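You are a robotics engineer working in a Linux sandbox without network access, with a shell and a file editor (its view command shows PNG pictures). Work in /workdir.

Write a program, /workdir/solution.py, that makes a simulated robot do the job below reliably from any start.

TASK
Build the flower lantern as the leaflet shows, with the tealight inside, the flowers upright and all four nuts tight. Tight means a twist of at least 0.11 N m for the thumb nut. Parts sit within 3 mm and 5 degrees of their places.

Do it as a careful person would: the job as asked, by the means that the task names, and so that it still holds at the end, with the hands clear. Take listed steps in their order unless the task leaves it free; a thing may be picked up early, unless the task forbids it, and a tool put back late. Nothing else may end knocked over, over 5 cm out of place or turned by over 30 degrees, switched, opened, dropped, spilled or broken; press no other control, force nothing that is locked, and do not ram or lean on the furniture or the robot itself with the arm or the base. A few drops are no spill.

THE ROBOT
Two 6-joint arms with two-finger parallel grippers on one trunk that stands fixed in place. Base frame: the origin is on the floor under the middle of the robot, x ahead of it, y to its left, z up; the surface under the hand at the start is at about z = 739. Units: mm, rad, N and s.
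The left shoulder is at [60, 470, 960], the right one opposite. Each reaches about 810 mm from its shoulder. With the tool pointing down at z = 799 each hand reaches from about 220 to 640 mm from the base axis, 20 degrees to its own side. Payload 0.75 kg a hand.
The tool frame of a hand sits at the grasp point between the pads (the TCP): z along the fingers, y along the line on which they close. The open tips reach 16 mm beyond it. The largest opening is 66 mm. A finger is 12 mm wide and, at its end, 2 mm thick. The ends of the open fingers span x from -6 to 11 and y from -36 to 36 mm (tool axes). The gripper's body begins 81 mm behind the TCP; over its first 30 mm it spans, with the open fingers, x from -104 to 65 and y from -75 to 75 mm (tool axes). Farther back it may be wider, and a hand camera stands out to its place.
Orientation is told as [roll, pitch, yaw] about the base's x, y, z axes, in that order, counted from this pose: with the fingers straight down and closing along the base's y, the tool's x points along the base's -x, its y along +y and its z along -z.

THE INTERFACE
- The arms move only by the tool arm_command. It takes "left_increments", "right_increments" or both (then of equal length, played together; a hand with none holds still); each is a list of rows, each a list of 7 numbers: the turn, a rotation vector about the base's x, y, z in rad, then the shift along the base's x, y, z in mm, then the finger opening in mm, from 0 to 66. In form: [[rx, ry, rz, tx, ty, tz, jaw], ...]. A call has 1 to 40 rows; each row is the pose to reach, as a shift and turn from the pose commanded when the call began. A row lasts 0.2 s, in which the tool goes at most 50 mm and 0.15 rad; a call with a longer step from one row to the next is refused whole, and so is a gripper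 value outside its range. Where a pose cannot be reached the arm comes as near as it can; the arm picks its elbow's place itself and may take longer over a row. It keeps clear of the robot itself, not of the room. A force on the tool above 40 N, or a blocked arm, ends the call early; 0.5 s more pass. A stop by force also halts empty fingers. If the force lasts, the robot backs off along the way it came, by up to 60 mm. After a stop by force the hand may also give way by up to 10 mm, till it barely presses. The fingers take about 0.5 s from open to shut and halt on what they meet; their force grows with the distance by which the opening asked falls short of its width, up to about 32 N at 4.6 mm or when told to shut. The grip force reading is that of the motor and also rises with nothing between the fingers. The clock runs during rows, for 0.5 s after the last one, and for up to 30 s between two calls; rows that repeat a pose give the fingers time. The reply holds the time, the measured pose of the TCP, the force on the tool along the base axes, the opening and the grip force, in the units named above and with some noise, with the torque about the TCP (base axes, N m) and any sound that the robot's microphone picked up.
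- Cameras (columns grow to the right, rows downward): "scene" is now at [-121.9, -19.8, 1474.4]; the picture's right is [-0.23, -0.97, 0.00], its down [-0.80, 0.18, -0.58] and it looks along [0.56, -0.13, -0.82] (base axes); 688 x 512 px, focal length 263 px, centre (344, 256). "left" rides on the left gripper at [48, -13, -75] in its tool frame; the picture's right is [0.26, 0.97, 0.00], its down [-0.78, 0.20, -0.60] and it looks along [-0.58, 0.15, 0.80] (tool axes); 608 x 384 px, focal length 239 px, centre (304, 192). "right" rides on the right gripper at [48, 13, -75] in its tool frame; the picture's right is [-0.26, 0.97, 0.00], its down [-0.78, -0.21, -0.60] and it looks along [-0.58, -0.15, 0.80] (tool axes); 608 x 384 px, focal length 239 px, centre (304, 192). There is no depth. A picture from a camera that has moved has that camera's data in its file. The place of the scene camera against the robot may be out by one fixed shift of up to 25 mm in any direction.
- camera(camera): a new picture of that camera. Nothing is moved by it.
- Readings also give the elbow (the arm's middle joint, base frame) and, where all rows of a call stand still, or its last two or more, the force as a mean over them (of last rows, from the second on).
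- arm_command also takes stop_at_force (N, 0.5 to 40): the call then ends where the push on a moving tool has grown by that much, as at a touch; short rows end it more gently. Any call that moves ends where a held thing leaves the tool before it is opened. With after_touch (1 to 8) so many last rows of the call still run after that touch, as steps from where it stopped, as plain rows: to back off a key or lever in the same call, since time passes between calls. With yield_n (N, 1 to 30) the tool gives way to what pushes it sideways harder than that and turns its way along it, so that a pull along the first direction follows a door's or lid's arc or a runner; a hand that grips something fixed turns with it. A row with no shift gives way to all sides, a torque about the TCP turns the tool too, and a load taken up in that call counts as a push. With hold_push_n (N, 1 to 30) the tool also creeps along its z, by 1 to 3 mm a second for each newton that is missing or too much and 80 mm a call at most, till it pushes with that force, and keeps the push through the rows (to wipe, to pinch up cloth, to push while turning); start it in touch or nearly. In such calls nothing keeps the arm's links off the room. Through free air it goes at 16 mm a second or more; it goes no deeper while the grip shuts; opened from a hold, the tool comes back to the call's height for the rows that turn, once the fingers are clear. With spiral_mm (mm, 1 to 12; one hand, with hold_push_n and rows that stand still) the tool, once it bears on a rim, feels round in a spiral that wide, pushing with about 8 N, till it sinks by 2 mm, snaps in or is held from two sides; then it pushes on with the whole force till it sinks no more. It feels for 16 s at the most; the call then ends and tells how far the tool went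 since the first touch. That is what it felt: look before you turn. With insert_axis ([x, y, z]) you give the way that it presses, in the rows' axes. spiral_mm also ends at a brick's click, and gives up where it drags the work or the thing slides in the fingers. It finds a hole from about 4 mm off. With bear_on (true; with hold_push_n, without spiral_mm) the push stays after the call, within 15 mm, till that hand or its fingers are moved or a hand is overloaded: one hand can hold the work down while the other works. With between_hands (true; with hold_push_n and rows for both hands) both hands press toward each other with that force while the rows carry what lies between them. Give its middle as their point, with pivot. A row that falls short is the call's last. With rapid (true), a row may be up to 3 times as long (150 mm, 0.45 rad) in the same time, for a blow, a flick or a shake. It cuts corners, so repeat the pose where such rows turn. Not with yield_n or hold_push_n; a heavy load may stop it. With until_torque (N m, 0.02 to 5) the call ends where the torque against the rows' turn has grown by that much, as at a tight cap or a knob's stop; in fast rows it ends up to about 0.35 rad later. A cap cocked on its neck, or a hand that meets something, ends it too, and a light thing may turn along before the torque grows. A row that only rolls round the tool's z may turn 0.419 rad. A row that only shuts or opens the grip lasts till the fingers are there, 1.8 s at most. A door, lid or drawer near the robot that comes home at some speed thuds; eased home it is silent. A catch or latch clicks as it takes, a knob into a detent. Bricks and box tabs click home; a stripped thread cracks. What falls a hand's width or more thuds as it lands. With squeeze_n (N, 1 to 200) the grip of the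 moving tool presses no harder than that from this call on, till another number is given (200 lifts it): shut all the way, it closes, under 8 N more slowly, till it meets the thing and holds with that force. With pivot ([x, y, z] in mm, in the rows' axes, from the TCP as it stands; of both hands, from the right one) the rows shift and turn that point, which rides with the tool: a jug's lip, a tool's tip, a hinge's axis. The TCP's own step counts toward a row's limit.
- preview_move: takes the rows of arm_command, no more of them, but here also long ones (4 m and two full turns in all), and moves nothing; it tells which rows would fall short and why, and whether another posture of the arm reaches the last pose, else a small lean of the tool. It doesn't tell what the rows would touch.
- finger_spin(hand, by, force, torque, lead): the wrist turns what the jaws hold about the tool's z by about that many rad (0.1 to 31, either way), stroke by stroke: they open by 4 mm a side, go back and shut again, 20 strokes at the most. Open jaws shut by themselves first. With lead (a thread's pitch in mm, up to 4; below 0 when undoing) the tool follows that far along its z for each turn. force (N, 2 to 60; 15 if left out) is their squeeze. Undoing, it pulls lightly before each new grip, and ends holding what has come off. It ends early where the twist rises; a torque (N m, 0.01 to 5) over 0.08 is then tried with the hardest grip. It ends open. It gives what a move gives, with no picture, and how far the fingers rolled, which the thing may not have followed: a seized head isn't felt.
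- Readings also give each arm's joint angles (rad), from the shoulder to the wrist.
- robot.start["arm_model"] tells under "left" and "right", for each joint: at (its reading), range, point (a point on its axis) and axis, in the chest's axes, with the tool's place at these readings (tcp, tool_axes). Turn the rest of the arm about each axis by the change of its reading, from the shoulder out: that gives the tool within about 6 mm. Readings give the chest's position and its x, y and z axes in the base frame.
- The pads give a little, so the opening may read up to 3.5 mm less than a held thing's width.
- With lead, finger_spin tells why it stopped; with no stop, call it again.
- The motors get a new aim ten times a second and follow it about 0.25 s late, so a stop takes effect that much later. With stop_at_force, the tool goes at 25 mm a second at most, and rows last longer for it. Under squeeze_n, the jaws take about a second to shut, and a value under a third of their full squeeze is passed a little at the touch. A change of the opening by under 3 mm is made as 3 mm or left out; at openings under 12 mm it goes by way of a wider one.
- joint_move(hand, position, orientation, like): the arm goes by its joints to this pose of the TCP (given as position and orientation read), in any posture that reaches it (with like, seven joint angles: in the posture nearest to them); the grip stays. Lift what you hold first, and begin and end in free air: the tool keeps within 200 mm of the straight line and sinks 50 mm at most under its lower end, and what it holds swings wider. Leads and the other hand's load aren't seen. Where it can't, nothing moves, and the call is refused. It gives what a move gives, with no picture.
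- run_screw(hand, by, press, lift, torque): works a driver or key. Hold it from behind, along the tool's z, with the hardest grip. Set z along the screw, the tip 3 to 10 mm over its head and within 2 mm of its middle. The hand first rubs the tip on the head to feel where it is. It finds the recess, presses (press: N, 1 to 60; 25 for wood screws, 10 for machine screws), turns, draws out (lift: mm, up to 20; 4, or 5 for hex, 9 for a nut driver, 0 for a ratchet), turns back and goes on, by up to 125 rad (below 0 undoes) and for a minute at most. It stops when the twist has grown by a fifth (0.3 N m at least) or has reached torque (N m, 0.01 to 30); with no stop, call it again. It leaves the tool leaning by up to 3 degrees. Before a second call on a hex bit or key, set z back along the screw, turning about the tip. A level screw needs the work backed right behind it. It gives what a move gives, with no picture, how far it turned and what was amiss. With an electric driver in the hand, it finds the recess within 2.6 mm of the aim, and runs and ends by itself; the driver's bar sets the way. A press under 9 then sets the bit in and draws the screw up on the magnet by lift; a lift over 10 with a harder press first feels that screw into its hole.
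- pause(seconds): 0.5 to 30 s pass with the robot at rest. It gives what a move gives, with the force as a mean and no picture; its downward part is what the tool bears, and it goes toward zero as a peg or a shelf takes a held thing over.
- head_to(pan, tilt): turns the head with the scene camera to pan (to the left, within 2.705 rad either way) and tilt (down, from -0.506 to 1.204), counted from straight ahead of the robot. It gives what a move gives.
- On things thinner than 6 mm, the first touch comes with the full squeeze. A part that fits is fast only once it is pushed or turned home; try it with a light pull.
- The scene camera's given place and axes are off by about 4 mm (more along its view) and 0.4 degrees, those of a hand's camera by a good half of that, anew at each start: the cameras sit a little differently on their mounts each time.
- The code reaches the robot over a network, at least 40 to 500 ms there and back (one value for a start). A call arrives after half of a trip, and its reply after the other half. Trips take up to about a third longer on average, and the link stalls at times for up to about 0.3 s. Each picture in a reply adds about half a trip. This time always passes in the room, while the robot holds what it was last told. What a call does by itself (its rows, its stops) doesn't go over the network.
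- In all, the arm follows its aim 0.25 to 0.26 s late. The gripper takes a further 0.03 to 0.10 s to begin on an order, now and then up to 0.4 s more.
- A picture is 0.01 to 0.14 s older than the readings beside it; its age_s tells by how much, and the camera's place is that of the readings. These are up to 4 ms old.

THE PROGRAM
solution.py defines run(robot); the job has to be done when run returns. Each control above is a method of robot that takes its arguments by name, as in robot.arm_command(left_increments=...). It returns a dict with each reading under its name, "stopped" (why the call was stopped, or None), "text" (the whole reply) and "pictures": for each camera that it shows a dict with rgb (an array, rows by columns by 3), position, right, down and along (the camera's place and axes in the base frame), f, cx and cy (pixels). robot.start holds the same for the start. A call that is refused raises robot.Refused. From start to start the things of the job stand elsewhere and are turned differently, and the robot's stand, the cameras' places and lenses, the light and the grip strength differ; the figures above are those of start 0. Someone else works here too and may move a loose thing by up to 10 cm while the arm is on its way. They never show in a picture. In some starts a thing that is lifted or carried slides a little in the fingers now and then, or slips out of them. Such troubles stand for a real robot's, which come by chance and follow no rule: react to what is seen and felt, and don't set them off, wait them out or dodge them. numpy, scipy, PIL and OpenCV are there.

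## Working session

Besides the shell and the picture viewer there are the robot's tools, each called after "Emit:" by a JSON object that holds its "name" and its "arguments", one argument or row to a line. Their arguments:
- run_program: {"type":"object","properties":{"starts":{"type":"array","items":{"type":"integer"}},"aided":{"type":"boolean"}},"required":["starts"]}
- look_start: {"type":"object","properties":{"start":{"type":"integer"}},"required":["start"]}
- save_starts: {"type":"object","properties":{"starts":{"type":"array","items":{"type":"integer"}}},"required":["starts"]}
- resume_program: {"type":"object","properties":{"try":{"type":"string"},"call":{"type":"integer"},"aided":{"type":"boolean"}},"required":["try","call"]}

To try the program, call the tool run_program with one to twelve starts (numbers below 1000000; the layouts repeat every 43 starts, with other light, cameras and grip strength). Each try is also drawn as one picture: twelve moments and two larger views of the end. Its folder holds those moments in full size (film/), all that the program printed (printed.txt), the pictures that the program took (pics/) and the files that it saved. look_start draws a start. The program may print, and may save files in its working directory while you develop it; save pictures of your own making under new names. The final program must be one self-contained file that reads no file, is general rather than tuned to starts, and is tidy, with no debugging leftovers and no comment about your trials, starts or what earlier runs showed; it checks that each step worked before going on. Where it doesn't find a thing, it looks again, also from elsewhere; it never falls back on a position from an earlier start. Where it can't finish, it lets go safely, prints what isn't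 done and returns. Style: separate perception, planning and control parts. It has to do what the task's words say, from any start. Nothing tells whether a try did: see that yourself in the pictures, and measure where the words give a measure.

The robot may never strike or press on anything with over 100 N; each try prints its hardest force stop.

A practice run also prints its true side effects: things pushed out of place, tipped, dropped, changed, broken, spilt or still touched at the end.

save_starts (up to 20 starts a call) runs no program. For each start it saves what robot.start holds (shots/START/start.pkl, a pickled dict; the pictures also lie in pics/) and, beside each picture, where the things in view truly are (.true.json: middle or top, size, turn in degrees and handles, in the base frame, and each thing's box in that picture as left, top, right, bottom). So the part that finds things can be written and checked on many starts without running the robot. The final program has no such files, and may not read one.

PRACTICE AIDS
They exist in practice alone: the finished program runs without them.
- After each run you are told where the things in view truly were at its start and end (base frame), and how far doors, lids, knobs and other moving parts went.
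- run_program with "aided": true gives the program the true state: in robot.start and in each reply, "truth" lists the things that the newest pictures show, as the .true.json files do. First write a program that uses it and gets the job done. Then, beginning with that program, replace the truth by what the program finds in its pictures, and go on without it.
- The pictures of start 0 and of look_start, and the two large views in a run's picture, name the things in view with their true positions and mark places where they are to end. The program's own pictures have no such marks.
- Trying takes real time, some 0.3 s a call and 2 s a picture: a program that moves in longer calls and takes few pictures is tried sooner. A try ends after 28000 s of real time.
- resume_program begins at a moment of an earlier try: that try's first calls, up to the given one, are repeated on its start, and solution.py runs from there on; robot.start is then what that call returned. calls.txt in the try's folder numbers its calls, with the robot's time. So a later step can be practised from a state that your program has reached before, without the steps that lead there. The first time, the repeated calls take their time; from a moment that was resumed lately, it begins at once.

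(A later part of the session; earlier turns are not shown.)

```bash
cd /workdir; cat dev/p5z_find.py dev/p7_arm.py
```

```text
# ======================================================================================
# Perception: finding the board and the parts
# ======================================================================================

def white_balance(views):
    """The gains that make the pale, nearly grey things in one camera's views neutral."""
    pixels = np.vstack([view.rgb[::4, ::4][view.free[::4, ::4] > 0] for view in views]).astype(np.float32)
    pixels = pixels[(pixels.min(1) > 90) & (pixels.max(1) < 250)]
    gains = np.ones(3, np.float32)
    for allowed in (0.25, 0.12, 0.08):
        tints = np.diff(np.log(pixels * gains), axis=1)
        pale = np.median(pixels[np.linalg.norm(tints, axis=1) < allowed], 0)
        gains = 188 / pale
    return gains


class Votes:
    """How far the views agree that each point of a grid has each colour."""

    def __init__(self, views, low, high, step):
        self.step = step
        self.points = np.mgrid[tuple(slice(a, b, step) for a, b in zip(low, high))].transpose(3, 1, 2, 0).astype(np.float32)
        self.shares = np.zeros((len(COLOURS), *self.points.shape[:3]), np.float32)
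        weights = np.full(self.points.shape[:3], 0.3, np.float32)
        for view in views:
            colours = view.colours
            for level, points in enumerate(self.points):
                pixels, depth = view.project(points)
                weight = sample(view.free, pixels, cv2.INTER_NEAREST) * (depth > 60) * np.clip(300 / depth.clip(1), 0, 1.5) ** 2
                weights[level] += weight
                for shares, colour in zip(self.shares, colours[:-1]):
                    shares[level] += weight * sample(colour, pixels) / 255
        self.shares /= weights

    def match(self, shape, axes, foot):
        """For each place of the grid's plan, how well the shape fits there with these axes and
        with its origin at the height foot."""
        middle = axes @ shape.middle
        half = int(shape.bound / self.step) + 3
        plan = np.mgrid[-half:half + 1, -half:half + 1, 0:1][..., 0].transpose(1, 2, 0) * self.step
        inner, outer = np.zeros((2, *self.points.shape[1:3]))
        counts = np.full(2, 1e-6)
        for shares, height in zip(self.shares[COLOURS.index(shape.colour)], self.points[:, 0, 0, 2]):
            if abs(height - foot - middle[2]) < shape.bound + 10:
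                local = (plan + middle * [1, 1, 0] + UP * (height - foot)) @ axes
                outside = np.min([outside_by(planes, local) for planes in shape.solids], 0)
                for k, (total, mask) in enumerate(((inner, outside < 0.4), (outer, (outside > 5) & (outside < 11) & (height > foot)))):
                    if mask.any():
                        total += cv2.filter2D(shares, -1, mask.astype(np.float32), borderType=cv2.BORDER_CONSTANT)
                        counts[k] += mask.sum()
        return inner / counts[0] - 0.8 * outer / counts[1]

    def forget(self, part):
        """Takes out the votes that a known part accounts for."""
        near = np.linalg.norm(self.points - part.middle, axis=-1) < part.shape.bound + 14
        local = apply(inverse(part.pose), self.points[near]) * [1, 1, part.shape is not BASE]
        margin = 12 if part.shape is NUT else 8 if part.shape is BASE else 5
        near[near] = np.min([outside_by(planes, local) for planes in part.shape.solids], 0) < margin
        self.shares[:, near] = 0

    def candidates(self, shape, attitudes, count):
        """The best (score, pose) of the shape over the (axes, foot) given, no two at one place."""
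        scores = np.array([self.match(shape, axes, foot) for axes, foot in attitudes])
        best, found = scores.max(0), []
        for _ in range(count):
            i, j = np.unravel_index(best.argmax(), best.shape)
            axes, foot = attitudes[scores[:, i, j].argmax()]
            place = self.points[0, i, j]
            found.append((best[i, j], pose([*(place - axes @ shape.middle)[:2], foot], axes)))
            best[np.linalg.norm(self.points[0] - place, axis=-1) < max(15, 0.7 * shape.radius)] = -1
        return found


def find_board(views):
    """The pose of the middle of the board's top."""
    votes = Votes(views, (100, -600, TABLE + 5), (800, 600, TABLE + 6), 5.0)
    guess = votes.candidates(BOARD, [(rot_z(yaw), TABLE) for yaw in np.arange(-0.3, 0.31, 0.03)], 1)[0][1]
    fit = fit_shape(BOARD, guess, spread_of([6, 6, 3], [0.01, 0.01, 0.02]), views)
    if fit.support < 0.3:
        raise Trouble("the board was not found")
    return fit.pose @ pose(UP * BOARD_SIZE[2])


FLAME = Shape("flame", "flame", 2.0, 0).drum(3.5, 12).finish()
FLAME_FOOT = TEALIGHT_HEIGHT + 3


def resting(shape, axes, ground):
    """The height of the origin of a shape that lies on the ground with these axes."""
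    return ground - (shape.skin @ axes[2]).min()


def flat_guesses(shape, votes, bench, count, fallen):
    """Lists of likely poses of a part with flat sides."""
    step = 10 / shape.bound
    turns = [rot_z(yaw) for yaw in np.arange(0, 2 * np.pi / shape.turns, 0.4 if shape is POST else step)]
    if fallen:
        turns += [rot_z(yaw) @ rot_x(np.pi / 2) for yaw in np.arange(0, np.pi, step) if shape in (POST, PANE)]
    grounds = [bench.level, bench.level - BOARD_SIZE[2]][:1 + fallen]
    attitudes = [(axes, resting(shape, axes, ground)) for axes in turns for ground in grounds]
    return [(score, [T]) for score, T in votes.candidates(shape, attitudes, count)]


def round_guesses(shape, votes, bench, count):
    """Lists of likely poses of a nut or the tealight: upright, tipped over the board's edge, or on its side."""
    mark, anchor = (NUT, NUT.middle) if shape is NUT else (FLAME, FLAME.middle + UP * FLAME_FOOT)
    feet = bench.level + anchor[2] - mark.middle[2] - np.arange(0, 13 if shape is NUT else 25, 3)
    guesses = []
    for score, T in votes.candidates(mark, [(np.eye(3), foot) for foot in feet], count):
        point = apply(T, mark.middle)
        turns = [np.eye(3)]
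        if bench.beyond_edge(point) > -shape.radius:
            turns += [rot(lean * np.cross(UP, bench.outward(point))) for lean in (0.3, 0.55, 0.8)]
        turns += [rot(np.pi / 2 * out) for out in ring_directions(12)[:6 if shape is NUT else 12]]
        guesses.append((score, [pose(point - axes @ anchor, axes) for axes in turns]))
    return guesses


def nearest_views(views, point, count):
    """The views that show a point from nearest."""
    showing = [view for view in views if view.shows(point)]
    return sorted(showing, key=lambda view: np.linalg.norm(view.eye - point))[:count]


def find_parts(shape, views, votes, bench, fallen):
    """Adds to the bench the missing parts of a shape that the views show."""
    count = bench.missing(shape) + 3
    for score, poses in flat_guesses(shape, votes, bench, count, fallen) if shape.turns else round_guesses(shape, votes, bench, count):
        if not bench.missing(shape) or score < 0.1:
            break
        near, best = nearest_views(views, apply(poses[0], shape.middle), 6), None
        for T in poses:
            lean = 0.03 if shape is PANE else 0.004 if shape.turns and tilt_of(T) < 0.1 else 0.1
            spread = spread_of([2.5, 2.5, 0.7 if shape.turns else 2], [lean, lean, 0.2 if shape is POST else 0.08])
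            fit = fit_shape(shape, T, carried(spread, T[:3, 3] - apply(T, shape.middle)), near, bench.others())
            if best is None or fit.support > best.support + 0.02:
                best = fit
            if best.support > 0.6 and tilt_of(best.pose) < 0.15 and bench.beyond_edge(best.pose[:3, 3]) < -3:
                break
        part = Part(shape, best.pose)
        log("  ", shape.name, "%.2f" % score, txt(best.pose @ pose(shape.middle)), "%.2f %d" % (best.support, best.seen), len(near))
        if best.support > 0.5 and all(np.linalg.norm(part.middle - other.middle) > 10 for other in bench.loose(shape)):
            bench.parts.append(part)
            votes.forget(part)


def find_lantern(views, votes, bench):
    """Finds the base, with what is built on it, where it was or else anywhere."""
    last, best = bench.base.pose, Fit(None, None)
    guesses = [T @ turn for _, (T,) in flat_guesses(BASE, votes, bench, 2, False)
               for turn in sorted(symmetries(BASE), key=lambda turn: abs(wrap(yaw_of(T @ turn) - yaw_of(last))))]
    for T in (levelled(last), *guesses):
        near = nearest_views(views, apply(T, BASE.middle), 6)
        fit = fit_shape(BASE, T, spread_of([4, 4, 0.7], [0.003, 0.003, 0.08]), near, riders=bench.riders())
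        log("   lantern", txt(fit.pose), "%.2f %d" % (fit.support, fit.seen))
        if fit.support > best.support + 0.02:
            best = fit
        if best.support > 0.65:
            break
    if best.support < 0.5:
        raise Trouble("the lantern's base was not found")
    bench.move_base(best.pose)


def look_at_seat(shape, seat, views, bench, others):
    """The part that the views show at or just over a seat, or None. Its seat is set if it sits there."""
    best, lean = Fit(None, None), 0.04 if shape is TEALIGHT else 0.01
    for height in (0, 5):
        guess = raised(bench.seat_pose(shape, seat), height)
        fit = fit_shape(shape, guess, spread_of([0.7, 0.7, 2], [lean, lean, 0.1 if shape is POST else 0.01]), views, others)
        if fit.support > best.support + 0.05:
            best = fit
    if best.support < 0.45:
        return None
    part, off = Part(shape, best.pose), difference(best.pose, bench.seat_pose(shape, seat))
    log("   at seat", shape.name, seat, mm(off), "%.2f %d" % (best.support, best.seen))
    if shape is NUT and off[2] < ENTRY[NUT] - 1.5 or off[2] < 2.5 and tilt_of(best.pose) < 0.08:
        part.seat, part.pose = seat, raised(bench.seat_pose(shape, seat), off[2] * (shape is NUT))
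    return part


def take_stock(views, bench, in_hands, first):
    """Finds anew where the lantern and all the loose parts are."""
    middle = bench.board[:3, 3]
    votes = Votes(views, middle - [200, 420, 9], middle + [240, 420, 90], 4.0)
    bench.parts = [*bench.lantern(), *in_hands]
    find_lantern(views, votes, bench)
    votes.forget(bench.base)
    for shape in (ROOF, POST, PANE, NUT, TEALIGHT):
        if bench.missing(shape):
            find_parts(shape, views, votes, bench, fallen=not first)
    shape = bench.due()
    for seat in bench.open_seats(shape) if shape else ():
        if bench.missing(shape):
            near = nearest_views(views, bench.seat_pose(shape, seat)[:3, 3], 6)
            bench.parts += filter(None, [look_at_seat(shape, seat, near, bench, bench.others())])
    for pane in bench.loose(PANE) if first else ():
        if all(np.linalg.norm(pane.middle - rack.middle) > 50 for rack in bench.racks):
            bench.racks.append(Part(RACK, standing(*pane.pose[:2, 3], bench.level, yaw_of(pane.pose))))


# ======================================================================================
# Control: one arm
# ======================================================================================

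class Arm:
    """Moves a tool to true poses, making up for the friction in the arm's joints."""

    # How far a joint's command must turn back before the joint follows.
    SLACK = np.array([0.0045, 0.030, 0.013, 0.007, 0.007, 0.007])

    def __init__(self, robot, side):
        self.robot, self.side = robot, side
        mount = inverse(self.read_pose(robot.start)) @ camera_pose(robot.start["pictures"][side])
        self.kinematics = Kinematics((60, 470 * SIDES[side], 960), mount)
        self.lead = np.zeros(6)  # where each command stands within that slack
        self.jaw = FULL_OPENING
        self.balance = np.ones(3)
        self.read(robot.start)
        self.order = self.read_pose(robot.start)  # the commanded pose

    def take_charge(self):
        """Commands the pose at which the tool is, so that the commanded pose is known exactly."""
        position, orientation = self.reply[self.side + "_position"], self.reply[self.side + "_orientation"]
        self.order = self.read_pose(self.reply)
        self.read(self.robot.joint_move(hand=self.side, position=list(position), orientation=list(orientation)))

    def read_pose(self, reply):
        return pose(reply[self.side + "_position"], tool_axes(*reply[self.side + "_orientation"]))

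    def read(self, reply):
        self.reply = reply
        self.joints = self.kinematics.solve(self.read_pose(reply))
        self.opening = reply[self.side + "_grip_width"]
        self.force = np.array(reply.get(self.side + "_mean force", reply[self.side + "_ft_force"]))
        self.twist = reply[self.side + "_torque"][2]

    @property
    def tool(self):
        return self.kinematics.true_tool(self.joints)

    def look(self):
        view = View(self.robot.camera(camera=self.side)["pictures"][self.side], self.side, self.kinematics, self.opening)
        view.balance = self.balance
        return view

    def postures(self, poses):
        postures = [self.kinematics.reading_for(T) for T in poses]
        if any(q is None for q in postures):
            raise Trouble(f"a pose is out of the {self.side} arm's reach")
        return postures

    def commands(self, postures, speed):
        """Commanded joint angles, row by row, that lead the joints through the postures."""
        stations, lead = [self.joints + self.lead], self.lead
        for before, q in zip([self.joints, *postures], postures):
            lead = np.where(abs(q - before) > 4e-4, np.sign(q - before) * self.SLACK / 2, lead)
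            stations.append(q + lead)
        fine = np.vstack([stations[0], *(np.linspace(a, b, 2 + int(abs(b - a).max() / 0.05))[1:]
                                         for a, b in zip(stations, stations[1:]))])
        tools = [self.kinematics.forward(q) for q in fine]
        steps = np.array([difference(b, a) for a, b in zip(tools, tools[1:])])
        cost = np.maximum(np.linalg.norm(steps[:, :3], axis=1) / (0.2 * speed), np.linalg.norm(steps[:, 3:], axis=1) / 0.135)
        reached = np.r_[0, np.cumsum(cost + 1e-9)]
        marks = np.linspace(0, reached[-1], int(reached[-1]) + 2)
        if len(marks) > 2:
            marks = np.insert(marks, -1, 0.25 * marks[-2] + 0.75 * marks[-1])
        return np.array([np.interp(marks, reached, column) for column in fine.T]).T

    def rows(self, commands):
        origin = self.kinematics.forward(commands[0])
        steps = [difference(self.kinematics.forward(q), origin) for q in commands[1:]]
        return [[*map(float, step[3:]), *map(float, step[:3]), float(self.jaw)] for step in steps]

    def play(self, rows, **options):
        self.read(self.robot.arm_command(**{self.side + "_increments": rows}, **options))
        self.order = moved(self.order, np.r_[rows[-1][3:6], rows[-1][:3]])
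        if self.reply["stopped"]:
            self.order, self.lead = self.read_pose(self.reply), np.zeros(6)
        return self.reply["stopped"]

    def send(self, commands, bearing=False, **options):
        """Plays the commands; bearing tells that the tool may press on something at their end."""
        for first in range(0, len(commands) - 1, 38):
            chunk, before = commands[first:first + 39], self.joints
            if self.play(self.rows(chunk), **options):
                break
            went, last = self.joints - before, chunk[-1] - chunk[max(len(chunk) - 3, 0)]
            self.lead = chunk[-1] - self.joints
            if not bearing:
                followed = (abs(went) > 0.004) & (went * last > 0)
                self.lead = np.where(followed, np.sign(went), np.clip(2 * self.lead / self.SLACK, -1, 1)) * self.SLACK / 2
        return self.reply["stopped"]

    def relax(self):
        """Takes back what the commands lie beyond the thing that the tool bears on."""
        self.send(np.array([self.joints + self.lead, self.joints + np.clip(self.lead, -self.SLACK / 2, self.SLACK / 2) / 2]))

    def roll(self, angle, pace=0.4, **options):
        """Turns the wrist alone, by pace a row."""
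        angles = np.linspace(0, angle, 2 + int(abs(angle) / pace))[1:]
        return self.play([[*map(float, a * self.order[:3, 2]), 0.0, 0.0, 0.0, float(self.jaw)] for a in angles], **options)

    def pass_through(self, postures, speed=200, **options):
        stopped = self.send(self.commands(postures, speed), **options)
        if stopped and not options:
            raise Trouble(f"the {self.side} arm was stopped: {stopped}")
        return stopped

    def line(self, T, speed=100, **options):
        return self.pass_through(self.postures(between(self.tool, T)), speed, **options)

    def stay(self, rows=1, **options):
        return self.send(np.tile(self.joints + self.lead, (rows + 1, 1)), **options)

    def set_jaw(self, opening, **options):
        self.jaw = float(np.clip(opening, 0, FULL_OPENING))
        self.stay(**options)

    def miss(self, T, point):
        """By what shift of the point (given in the tool's frame) and what turn the tool misses T."""
        return difference(T @ pose(point), self.tool @ pose(point))

    def settle(self, T, point=(0, 0, 0), across=0.5, along=1.5, angle=0.012, tries=8):
        """Nudges the joints until the point lies within across (level) and along (in height) of its place."""
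        allowed = np.array([across, across, along, angle, angle, angle])
        for _ in range(tries):
            miss = self.miss(T, point)
            if (np.hypot(*miss[:2]) < across) and (abs(miss) < allowed).all():
                return True
            self.nudge(miss, point, allowed)
        return False

    def nudge(self, miss, point, allowed):
        """One small step, preferring joints that need not turn back."""
        q = self.joints + self.kinematics.deviation(self.joints)
        slopes = self.kinematics.jacobian(q, apply(self.kinematics.forward(q), point)) / allowed[:, None]
        best = None
        for used in itertools.product((True, False), repeat=6):
            used, step = np.array(used), np.zeros(6)
            part = slopes[:, used]
            step[used] = np.linalg.solve(part.T @ part + np.eye(used.sum()) / 0.1 ** 2, part.T @ (miss / allowed))
            take_up = abs(np.sign(step) * self.SLACK / 2 - self.lead)
            scatter = (0.1 * self.SLACK.clip(max=0.012) + 0.12 * take_up) * used * np.linalg.norm(slopes, axis=0)
            cost = ((slopes @ step - miss / allowed) ** 2).sum() + (scatter ** 2).sum()
            if used.any() and (best is None or cost < best[0]):
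                best = cost, step
        step = best[1]
        start = self.joints + self.lead
        lead = np.where(step != 0, np.sign(step) * self.SLACK / 2, self.lead)
        goal = self.joints + step + lead
        self.send(np.linspace(start, goal, 2 + int(abs(goal - start).max() / 0.04)))
```

```bash
cd /workdir; cat dev/p6_plan.py
```

```text
# ======================================================================================
# Planning: hands, grips, places and ways
# ======================================================================================

HAND_BLOCKS = (box((-25, 25), (-75, 75), (-100, -73)),     # the fingers' rail
               box((40, 65), (-33, 33), (-115, -72)),      # the camera
               box((-110, 65), (-28, 28), (-140, -93)),    # the brackets
               box((-35, 35), (-35, 35), (-240, -100)))    # the wrist
LEAST_JOINTS = np.array([-2.0, -1.6, 0.1, -2.6, 0.3, -2.9])
MOST_JOINTS = np.array([2.0, 1.15, 2.9, 2.6, 2.1, 2.9])
WRIST_REACH = 592.0
STAND_OFF = 45.0  # from where a thing is looked at before it is gripped
LIFT = 25.0
RELEASE = 10.0   # by how much the fingers open to let go


@functools.lru_cache
def hand_model(opening):
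    """The planes of the hand's convex pieces, and points along their edges."""
    fingers = [finger_corners(opening, sign) for sign in (-1, 1)]
    halfway = [np.unique((corners[:, None] + corners).reshape(-1, 3) / 2, axis=0) for corners in HAND_BLOCKS]
    return [convex(corners) for corners in (*fingers, *HAND_BLOCKS)], np.vstack(fingers + halfway)


class Grip:
    """A way to hold a shape: the tool's pose in the shape's frame, and the width between the pads."""

    def __init__(self, point, in_tool, width, tilt, yaw=0.0, gap=9.0):
        self.tool = pose(point, tool_axes(0, -tilt, yaw)) @ pose(-np.array(in_tool, float))
        self.held = inverse(self.tool)
        self.point, self.width, self.tilt = point, width, tilt
        self.opening = min(FULL_OPENING, width + 2 * gap)


def tilts(least, most):
    return np.radians([t for t in (*range(-90, -10, 10), *range(-10, 30, 5), *range(30, 91, 10)) if least <= t <= most])


GRIPS = {
    POST: [Grip(UP * (POST_HEIGHT - 15), (2, 0, 4 if abs(t) < 0.65 else 11), POST_WIDTH, t) for t in tilts(-60, 60)],
    PANE: [Grip(UP * (PANE_HEIGHT - 12), (2, 0, 2 if abs(t) < 0.3 else 7), PANE_THICKNESS, t) for t in tilts(-30, 30)],
    ROOF: [Grip(UP * 22, (1, 0, 6), 2 * KNOB_RADIUS, t, yaw) for t in tilts(0, 30) for yaw in np.arange(4) * np.pi / 8],
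    NUT: [Grip(UP * NUT_HEIGHT / 2, (0, 0, 12.5), 2 * NUT_RADIUS, t, gap=7) for t in tilts(-80, 80)],
    TEALIGHT: [Grip(UP * 15, (1.5, 0, 11), 2 * TEALIGHT_RADIUS, t) for t in tilts(-70, 70)],
}
MOST_TILT = {TEALIGHT: 0.1, POST: 0.6, PANE: 0.6, ROOF: 0.6, NUT: 0.0}
BUILDING_GRIPS = {shape: [grip for grip in grips if abs(grip.tilt) <= MOST_TILT[shape]] for shape, grips in GRIPS.items()}


def as_released(shape, held):
    """The pose, over its place on the board, in which a held part is let go: a round one that
    is held at a steep angle is left to tip onto its foot."""
    tilt = np.arctan2(-held[2, 0], -held[2, 2])
    if shape.turns or abs(tilt) < 0.6:
        return np.eye(4)
    axes = rot_y(-np.sign(tilt) * min(abs(tilt) - 0.45, 0.6))
    return pose([*(shape.middle - axes @ shape.middle)[:2], resting(shape, axes, 0)], axes)


def backed(T, distance):
    return T @ pose((0, 0, -distance))


def wrists(tools):
    return tools[..., :3, 3] - Kinematics.HAND * tools[..., :3, 2]


def stretch_cost(distance, limit=WRIST_REACH):
    return np.where(distance < limit, (np.maximum(distance - 545, 0) / 25) ** 2, np.inf)


def lean_cost(tools):
    lean = np.arccos(np.clip(-tools[..., 2, 2], -1, 1))
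    return np.where(lean < 1.1, (lean / 0.4) ** 2, np.inf)


class Planner:
    """Chooses hands, grips, places and ways; a cost of infinity stands for impossible."""

    def __init__(self, bench, kinematics):
        self.bench, self.kinematics = bench, kinematics

    def shoulder(self, side):
        return apply(self.kinematics[side].stand, self.kinematics[side].shoulder)

    def stretch(self, side, points):
        return np.linalg.norm(points - self.shoulder(side), axis=-1)

    def obstacles(self, *without):
        return np.vstack([part.skin for part in self.bench.others(*without)])

    def clearance(self, T, opening, obstacles):
        """How far the hand at T stays from the obstacles' points, the ground and the leaflet."""
        solids, corners = hand_model(round(opening))
        corners = apply(T, corners)
        on_board = apply(inverse(self.bench.board), corners)
        behind = BOARD_SIZE[0] / 2 + 45 + 0.5 * on_board[:, 2].clip(0) - on_board[:, 0]
        least = min(behind.min(), 3 * self.bench.height_over_ground(corners).min())
        points = obstacles[(obstacles > corners.min(0) - [20, 20, 0.5]).all(1) & (obstacles < corners.max(0) + 20).all(1)]
        if len(points):
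            points = apply(inverse(T), points)
            least = min(least, *(outside_by(planes, points).min() for planes in solids))
        return least

    def posture_cost(self, side, T):
        q = self.kinematics[side].reading_for(T)
        if q is None or (q < LEAST_JOINTS).any() or (q > MOST_JOINTS).any():
            return np.inf
        return 0.15 * q[5] ** 2 + 0.3 * q[3] ** 2

    def rough_costs(self, side, tools, shifts, back):
        """The cost of reaching the tool poses, also shifted by each of the shifts and backed by back."""
        points = [wrists(tools), wrists(backed(tools, back)), *(wrists(tools) + shift for shift in shifts)]
        return stretch_cost(self.stretch(side, np.array(points)).max(0)) + lean_cost(tools)

    def best_tool(self, side, tools, shifts, opening, obstacles, back=0.0):
        """The cost of the cheapest of the tool poses, and that pose."""
        costs, best = self.rough_costs(side, tools, shifts, back), (np.inf, None)
        for k in np.argsort(costs):
            if costs[k] >= best[0]:
                break
            cost = costs[k] + max(self.posture_cost(side, T) for T in (tools[k], shifted(tools[k], shifts[-1])))
            if cost < best[0]:
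                room = min(self.clearance(backed(tools[k], d), opening, obstacles) for d in {0, back / 2, back})
                cost += (6 / room) ** 2 if room > 1.5 else np.inf
                if cost < best[0]:
                    best = cost, tools[k]
        return best

    def taking(self, side, part, grip, obstacles):
        """The cost of taking a part with a grip, and the tool's pose for it."""
        tools = part.pose @ symmetries(part.shape) @ grip.tool
        return self.best_tool(side, tools, [LIFT * UP], grip.opening, obstacles, STAND_OFF)

    def putting(self, side, shape, places, held, width, obstacles, lift=LIFT):
        """The cost of putting a shape, at held in the tool's frame, on the best of the places."""
        tools = np.vstack([place @ symmetries(shape, True) @ as_released(shape, held) @ inverse(held) for place in places])
        return self.best_tool(side, tools, [lift * UP], width + RELEASE, obstacles)

    def building(self, side, shape, seat, held, width, obstacles):
        """The cost of filling a seat, and the tool's pose there."""
        return self.putting(side, shape, [self.bench.seat_pose(shape, seat)], held, width, obstacles, ENTRY[shape] + 12)

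    def building_options(self, shape):
        """For each open seat, the hardest first, the (cost, side, grip) with which it can be filled."""
        obstacles, options = self.obstacles(), {}
        for seat in self.bench.open_seats(shape):
            ways = [(self.building(side, shape, seat, grip.held, grip.width, obstacles)[0], side, grip)
                    for side in SIDES for grip in BUILDING_GRIPS[shape]]
            options[seat] = sorted((way for way in ways if way[0] < np.inf), key=lambda way: way[0])
        return dict(sorted(options.items(), key=lambda item: -item[1][0][0] if item[1] else 0))

    def direct(self, parts, ways):
        """The cheapest (part, side, grip) that takes one of the parts in one of the ways, or None."""
        best = np.inf, None
        for part in parts:
            obstacles = self.obstacles(part)
            for cost, side, grip in ways:
                if cost < best[0]:
                    cost += self.taking(side, part, grip, obstacles)[0]
                    if cost < best[0]:
                        best = cost, (part, side, grip)
        return best[1]

    def spots(self, shape, points, avoided=()):
        """Places for a shape on the board that are clear of the points, and the cost of their
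        crowding, which is high among the avoided points. The roof lies square to the board."""
        bench = self.bench
        places = box(np.arange(-135, 136, 15), np.arange(-300, 301, 15), (0,))
        size, norm = (ROOF_SIDE / 2, np.inf) if shape is ROOF else (shape.radius, 2)
        room, tall_room, later_room = (KDTree(apply(inverse(bench.board), p)[:, :2]).query(places[:, :2], p=norm)[0] - size
                                       for p in (points, points[points[:, 2] > bench.level + 60], np.reshape(avoided, (-1, 3))))
        places = apply(bench.board, places)
        free = (room > 12) & (bench.beyond_edge(places) < -min(size + 4.5, 30))
        return places[free], (20 / room[free]) ** 2 + (70 / (tall_room[free] + size)) ** 2 + 10 * (later_room[free] < 12)

    def reach_costs(self, side, places, shape, held, limit):
        """Roughly the cost of having a part at the places, with the hand leaning the best way."""
        tool = as_released(shape, held) @ inverse(held)
        wrist, away = wrists(tool), places - self.shoulder(side)
        distance = np.hypot(np.hypot(away[:, 0], away[:, 1]) - np.hypot(*wrist[:2]), away[:, 2] + wrist[2] + LIFT)
        return stretch_cost(distance, limit) + lean_cost(tool)

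    def setting_down(self, part, holds, users, reserved=np.zeros((0, 3)), avoided=()):
        """The cheapest (cost, index of the hold, place) to set a part down from one of the holds
        (cost, side, held, width), if possible where one of the users (side, grip) can take it."""
        shape, obstacles, best = part.shape, self.obstacles(part), (np.inf, None, None)
        places, crowding = self.spots(shape, np.vstack([obstacles, reserved]), avoided)
        later = np.min([self.reach_costs(side, places, shape, grip.held, np.inf) for side, grip in users], 0)
        costs = np.array([cost + self.reach_costs(side, places, shape, held, WRIST_REACH) for cost, side, held, _ in holds])
        yaws = yaw_of(self.bench.board) + np.arange(4 if shape is POST else 1) * np.pi / 8
        for k in np.argsort(costs.min(0) + crowding + later)[:80]:
            if costs[:, k].min() + crowding[k] + later[k] >= best[0] - 2:
                break
            for index, yaw in itertools.product(np.argsort(costs[:, k])[:4], yaws):
                cost, side, held, width = holds[index]
                there = Part(shape, standing(*places[k], yaw))
                cost += crowding[k] + self.putting(side, shape, [there.pose], held, width, obstacles)[0]
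                if cost < best[0]:
                    cost += min(later[k] + 15, *(self.taking(user, there, grip, obstacles)[0] for user, grip in users))
                    best = min(best, (cost, index, there.pose), key=lambda plan: plan[0])
        return best

    def takes(self, part, *without):
        """The (cost, side, grip) with which a part can be taken, were some others not there."""
        obstacles = self.obstacles(part, *without)
        takes = ((self.taking(side, part, grip, obstacles)[0], side, grip) for side in SIDES for grip in GRIPS[part.shape])
        return (take for take in takes if take[0] < np.inf)

    def shifting(self, part, users, reserved, avoided):
        """The cheapest (cost, part, side, grip, place) to take a part and set it down, see setting_down."""
        takes = list(self.takes(part))
        holds = [(cost, side, grip.held, grip.width) for cost, side, grip in takes]
        cost, index, place = self.setting_down(part, holds, users, reserved, avoided) if takes else (np.inf, None, None)
        return (cost, part, *takes[index][1:], place) if cost < np.inf else (np.inf, part, None, None, None)

    def hindering(self, part):
        """The fewest loose neighbours that keep the hands from a part."""
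        near = [other for other in self.bench.loose() if other.shape not in (BASE, PANE) and other is not part
                and np.linalg.norm(other.middle - part.middle) < 160]
        groups = (group for count in range(3) for group in itertools.combinations(near, count))
        return next((group for group in groups if any(self.takes(part, *group))), ())

    def handles(self):
        """The grips by which the lantern can be dragged, in lists of one width."""
        bench, leans = self.bench, np.radians(np.arange(-40, 41, 10))
        if bench.built(ROOF):
            return [[Grip(UP * (POST_TOP + 22), (1, 0, 6), 2 * KNOB_RADIUS, t, k * np.pi / 8) for t in tilts(0, 30) for k in range(16)]]
        handles = []
        for seat, place in enumerate(ROD_PLACES):
            height, depth, width, turns = ((ROD_TOP - 5, 12, ROD_WIDTH, 16) if bench.built(PANE) else
                                           (65, 4, ROD_WIDTH, 16) if seat in bench.open_seats(POST) else (85, 4, POST_WIDTH, 4))
            handles.append([Grip(place + UP * height, (2, 0, depth), width, t, 2 * np.pi * k / turns) for t in leans for k in range(turns)])
        return handles

    def dragging(self, route):
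        """The (side, grip, route) to drag the lantern along the route, or along as much of it as can be."""
        base, lantern = self.bench.base.pose, self.bench.lantern()
        passed = self.obstacles(*lantern)[::5]
        passed = passed[passed[:, 2] > self.bench.level + 35]
        while len(route) > 1:
            obstacles = np.vstack([*(part.skin for part in lantern), *(passed - shift for shift in route)])
            options = []
            for side, grips in itertools.product(SIDES, self.handles()):
                tools = base @ np.array([grip.tool for grip in grips])
                cost, tool = self.best_tool(side, tools, route + LIFT * UP, grips[0].opening, obstacles, STAND_OFF)
                if tool is not None:
                    leading = unit(apply(base, grips[0].point) - base[:3, 3])[:2] @ unit(route[-1])[:2]
                    options.append((cost - leading, side, grips[abs(tools - tool).sum((1, 2)).argmin()]))
            if options:
                return (*min(options, key=lambda option: option[0])[1:], route)
            route = route[:len(route) * 3 // 4]
        raise Trouble("the lantern can't be dragged")

    def aloft(self, side, T, load):
        """T raised till the hand and load, points in its frame, are over all on the bench, and
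        drawn toward the shoulder as far as that needs."""
        lowest = apply(T, np.vstack([hand_model(round(FULL_OPENING))[1], load]))[:, 2].min()
        T = raised(T, max(0, self.bench.ceiling() - lowest))
        inward = unit((self.shoulder(side) - wrists(T)) * [1, 1, 0])
        while self.stretch(side, wrists(T)) > WRIST_REACH + 4:
            T = shifted(T, 2 * inward)
        return T

    def way(self, side, start, goal, load):
        """Tool poses that lead from start to goal: up, across and down, unless it is near."""
        step = difference(goal, start)
        if np.hypot(*step[:2]) < 12 and np.linalg.norm(step[3:]) < 0.12:
            return between(start, goal)
        kinematics = self.kinematics[side]
        up, over = (self.aloft(side, T, load) for T in (start, goal))
        a, b = (kinematics.reading_for(T) for T in (up, over))
        across = [self.aloft(side, kinematics.true_tool(q), load) for q in np.linspace(a, b, 2 + int(abs(b - a).max() / 0.15))]
        return between(start, up) + across[1:] + between(over, goal)


# ======================================================================================
# Planning: where the lantern stands
# ======================================================================================

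class Sites:
    """The arms reach over the lantern only on some of the board. This plans, on a grid of shifts
    from its present place, where it stands for each of the leaflet's steps that are left."""

    GRID = 20.0
    SHIFT_COST = 3.0        # of moving the lantern or another part
    PASSING, STANDING = 16.0, 45.0  # the room that it needs from loose parts

    def __init__(self, planner, stay=True):
        self.planner, self.bench = planner, planner.bench
        self.base = self.bench.base.pose
        shifts = box(np.arange(-300, 301, self.GRID), np.arange(-600, 601, self.GRID), (0,))
        self.shifts = shifts[np.argsort(np.linalg.norm(shifts, axis=1))]
        room = np.minimum(-self.bench.beyond_edge(self.base[:3, 3] + self.shifts) - 62,
                          np.min([self.gaps(part.skin[::9]) for part in self.bench.racks + self.bench.loose(PANE)], 0) - 20)
        allowed = room >= min(0, room[0] - 2)
        self.shifts, self.cramped = self.shifts[allowed], -0.2 * room[allowed].clip(max=0)
        self.cramped += 100 * (not stay) * (np.linalg.norm(self.shifts, axis=1) < 50)
        self.margin = 7.0 * self.shifts.any(1)  # a move doesn't end exactly where it should
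        self.gap_to = {part: self.gaps(part.skin[::5]) for part in self.bench.loose() if part.shape not in (BASE, PANE)}
        self.clearing = {part: self.SHIFT_COST * (50 if not any(planner.takes(part)) else 2 if part.shape.turns else 1) for part in self.gap_to}
        self.routes = self.plan()
        self.next_route = self.routes[self.bench.due()]

    def gaps(self, points):
        """How far the nearest of the points lies outside the base's outline, at each shift."""
        local = apply(inverse(self.base), points)[:, :2]
        return KDTree(local).query((self.shifts @ self.base[:3, :3])[:, :2], p=np.inf)[0] - BASE_SIDE / 2

    def filling_costs(self, side, shape, seat, grip, lantern):
        """The cost of filling a seat, at each shift."""
        tools = self.bench.seat_pose(shape, seat) @ symmetries(shape, True) @ grip.tool
        distance = self.planner.stretch(side, wrists(tools) + UP * (ENTRY[shape] + 12) + self.shifts[:, None])
        costs = np.where(distance + self.margin[:, None] < WRIST_REACH, (np.maximum(distance - 565, 0) / 18) ** 2, np.inf) + 0.1 * lean_cost(tools)
        clear = [np.isfinite(costs[:, k]).any() and self.planner.clearance(T, grip.width + RELEASE, lantern) > 3 for k, T in enumerate(tools)]
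        return costs[:, clear].min(1, initial=np.inf)

    def fetching_costs(self, side, part, grip):
        """The cost of taking a part from beside the lantern, at each shift."""
        tools = part.pose @ symmetries(part.shape, tilt_of(part.pose) < 1) @ grip.tool
        costs = np.full(len(self.shifts), np.inf)
        for T, cost in zip(tools, self.planner.rough_costs(side, tools, [LIFT * UP], STAND_OFF)):
            if cost < np.inf:
                points = apply(T, hand_model(round(grip.opening))[1])
                costs = np.minimum(costs, np.where(self.gaps(points[points[:, 2] < self.bench.level + ROD_TOP + 4]) > self.margin - 7, 0.1 * cost, np.inf))
        return costs

    def relay_costs(self, side, part):
        """The cost of shifting a part to where a hand can take it to build it in, at each shift."""
        planner, shape = self.planner, part.shape
        staying = [other for other in self.gap_to if other is not part and other.shape in steps_from(shape)] + self.bench.racks
        places, costs = planner.spots(shape, np.vstack([other.skin[::5] for other in staying] or [np.zeros((0, 3))]))
        takes = [planner.reach_costs(taker, places, shape, grip.held, WRIST_REACH - 8) for taker in SIDES for grip in GRIPS[shape][::2]
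                 if planner.rough_costs(taker, part.pose @ symmetries(shape) @ grip.tool, [LIFT * UP], STAND_OFF).min() < np.inf]
        costs = costs + np.min(takes or [np.full(len(places), np.inf)], 0)
        costs += np.min([planner.reach_costs(side, places, shape, grip.held, WRIST_REACH - 8) for grip in BUILDING_GRIPS[shape]], 0)
        away = (places - self.base[:3, 3] - self.shifts[:, None]) @ self.base[:3, :2]
        clear = abs(away).max(2) - BASE_SIDE / 2 > max(65, shape.radius + 15) + self.margin[:, None]
        return self.SHIFT_COST + np.where(clear, 0.3 * costs, np.inf).min(1, initial=40)

    def step_costs(self, shape):
        """The cost of building in what is left of a shape, at each shift."""
        bench = self.bench
        earlier = [other for other in SEATS if other not in steps_from(shape)]
        lantern = np.vstack([bench.base.skin, *(apply(self.base @ seat, other.skin) for other in earlier for seat in SEATS[other])])
        seats, parts = bench.open_seats(shape), bench.loose(shape)
        table = np.full((len(seats), len(seats), len(self.shifts)), np.inf)
        for side in SIDES:
            relays = [np.inf if shape is PANE else self.relay_costs(side, part) for part in parts]
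            for grip in BUILDING_GRIPS[shape]:
                filling = np.array([self.filling_costs(side, shape, seat, grip, lantern) for seat in seats])
                fetching = np.zeros_like(filling)
                for row, part, relay in zip(fetching, parts, relays):
                    row += np.minimum(relay, self.fetching_costs(side, part, grip))
                table = np.minimum(table, fetching[:, None] + filling)
        orders = itertools.permutations(range(len(seats)))
        return np.min([table[range(len(seats)), order].sum(0) for order in orders], 0).clip(max=1000) + self.cramped

    def hems_in(self, part):
        """At each shift, whether a part has to be cleared away before the lantern is moved there."""
        return self.gap_to[part] < (self.PASSING if part.shape is ROOF else self.STANDING)

    def move_costs(self, shape):
        """The cost of moving the lantern from each shift to each before a step, and the shift passed last on the way."""
        lengths = np.linalg.norm(self.shifts[:, None] - self.shifts, axis=2)
        late = PANE not in steps_from(shape) or self.bench.built(PANE)
        steps, arriving = lengths / 300, np.full(len(lengths), self.SHIFT_COST * (4 if late else 1))
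        for part, gap in self.gap_to.items():
            if part.shape in steps_from(shape):
                hit = gap < min(self.PASSING, gap[0] - 1)
                steps += self.clearing[part] * np.outer(~hit, hit)
                arriving += self.clearing[part] * (self.hems_in(part) & ~hit)
        costs, before = dijkstra(np.where(lengths < 1.5 * self.GRID, steps, 0), return_predecessors=True)
        return (costs + arriving) * (lengths > 0), before

    def plan(self):
        """For each shape that is left, the indices of the shifts along which the lantern moves before it is built in."""
        value, choices = 0, []
        for shape in reversed(steps_from(self.bench.due())):
            costs, before = self.move_costs(shape)
            costs += value + self.step_costs(shape)
            value = costs.min(1)
            choices.insert(0, (shape, costs.argmin(1), before))
        here, routes = 0, {}
        for shape, goals, before in choices:
            route = [goals[here]]
            while route[0] != here:
                route.insert(0, before[here, route[0]])
            here, routes[shape] = route[-1], route
        log("sites %.1f" % value[0], [tuple((self.base[:2, 3] + self.shifts[r[-1]][:2]).round().astype(int).tolist()) for r in routes.values()])
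        return routes

    def blockers(self):
        """The loose parts that are in the way of the next move."""
        route = self.next_route
        return [part for part, gap in self.gap_to.items()
                if gap[route[1:]].min() < min(self.PASSING, gap[0] - 1) or self.hems_in(part)[route[-1]]]

    def users(self, shape):
        """The (side, grip) that are likely to build in a shape."""
        place = self.base[:3, 3] + self.shifts[self.routes[shape][-1]]
        distances = {side: self.planner.stretch(side, place) for side in SIDES}
        return [(side, grip) for side in SIDES if distances[side] < min(distances.values()) + 40 for grip in BUILDING_GRIPS[shape][::2]]

    def swept(self, route, shape):
        """Points that mark the room which the lantern needs from a shape, along a route and at its end."""
        outline = box(*[np.linspace(-BASE_SIDE / 2, BASE_SIDE / 2, 13)] * 2, (0,))
        return np.vstack([*(apply(self.base, 1.15 * outline) + self.shifts[k] for k in route),
                          apply(self.base, (1.65 if len(route) > 1 and shape is not ROOF else 1) * outline) + self.shifts[route[-1]],
                          apply(self.base, outline) + self.shifts[route[-1]] + UP * ROD_TOP])

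    def shifting(self, part, users=None, keep_clear=()):
        """Planner.shifting to a place that the lantern doesn't need, nor the hands to get at some other parts."""
        routes = [route for shape, route in self.routes.items() if part.shape in steps_from(shape)]
        reserved, avoided = ([self.swept(route, part.shape) for route in chosen] for chosen in (routes[:1], routes))
        reserved += [other.middle + radius * ring_directions(24) for other in keep_clear for radius in range(20, 141, 20)]
        return self.planner.shifting(part, users or self.users(part.shape), np.vstack(reserved), np.vstack(avoided))
```

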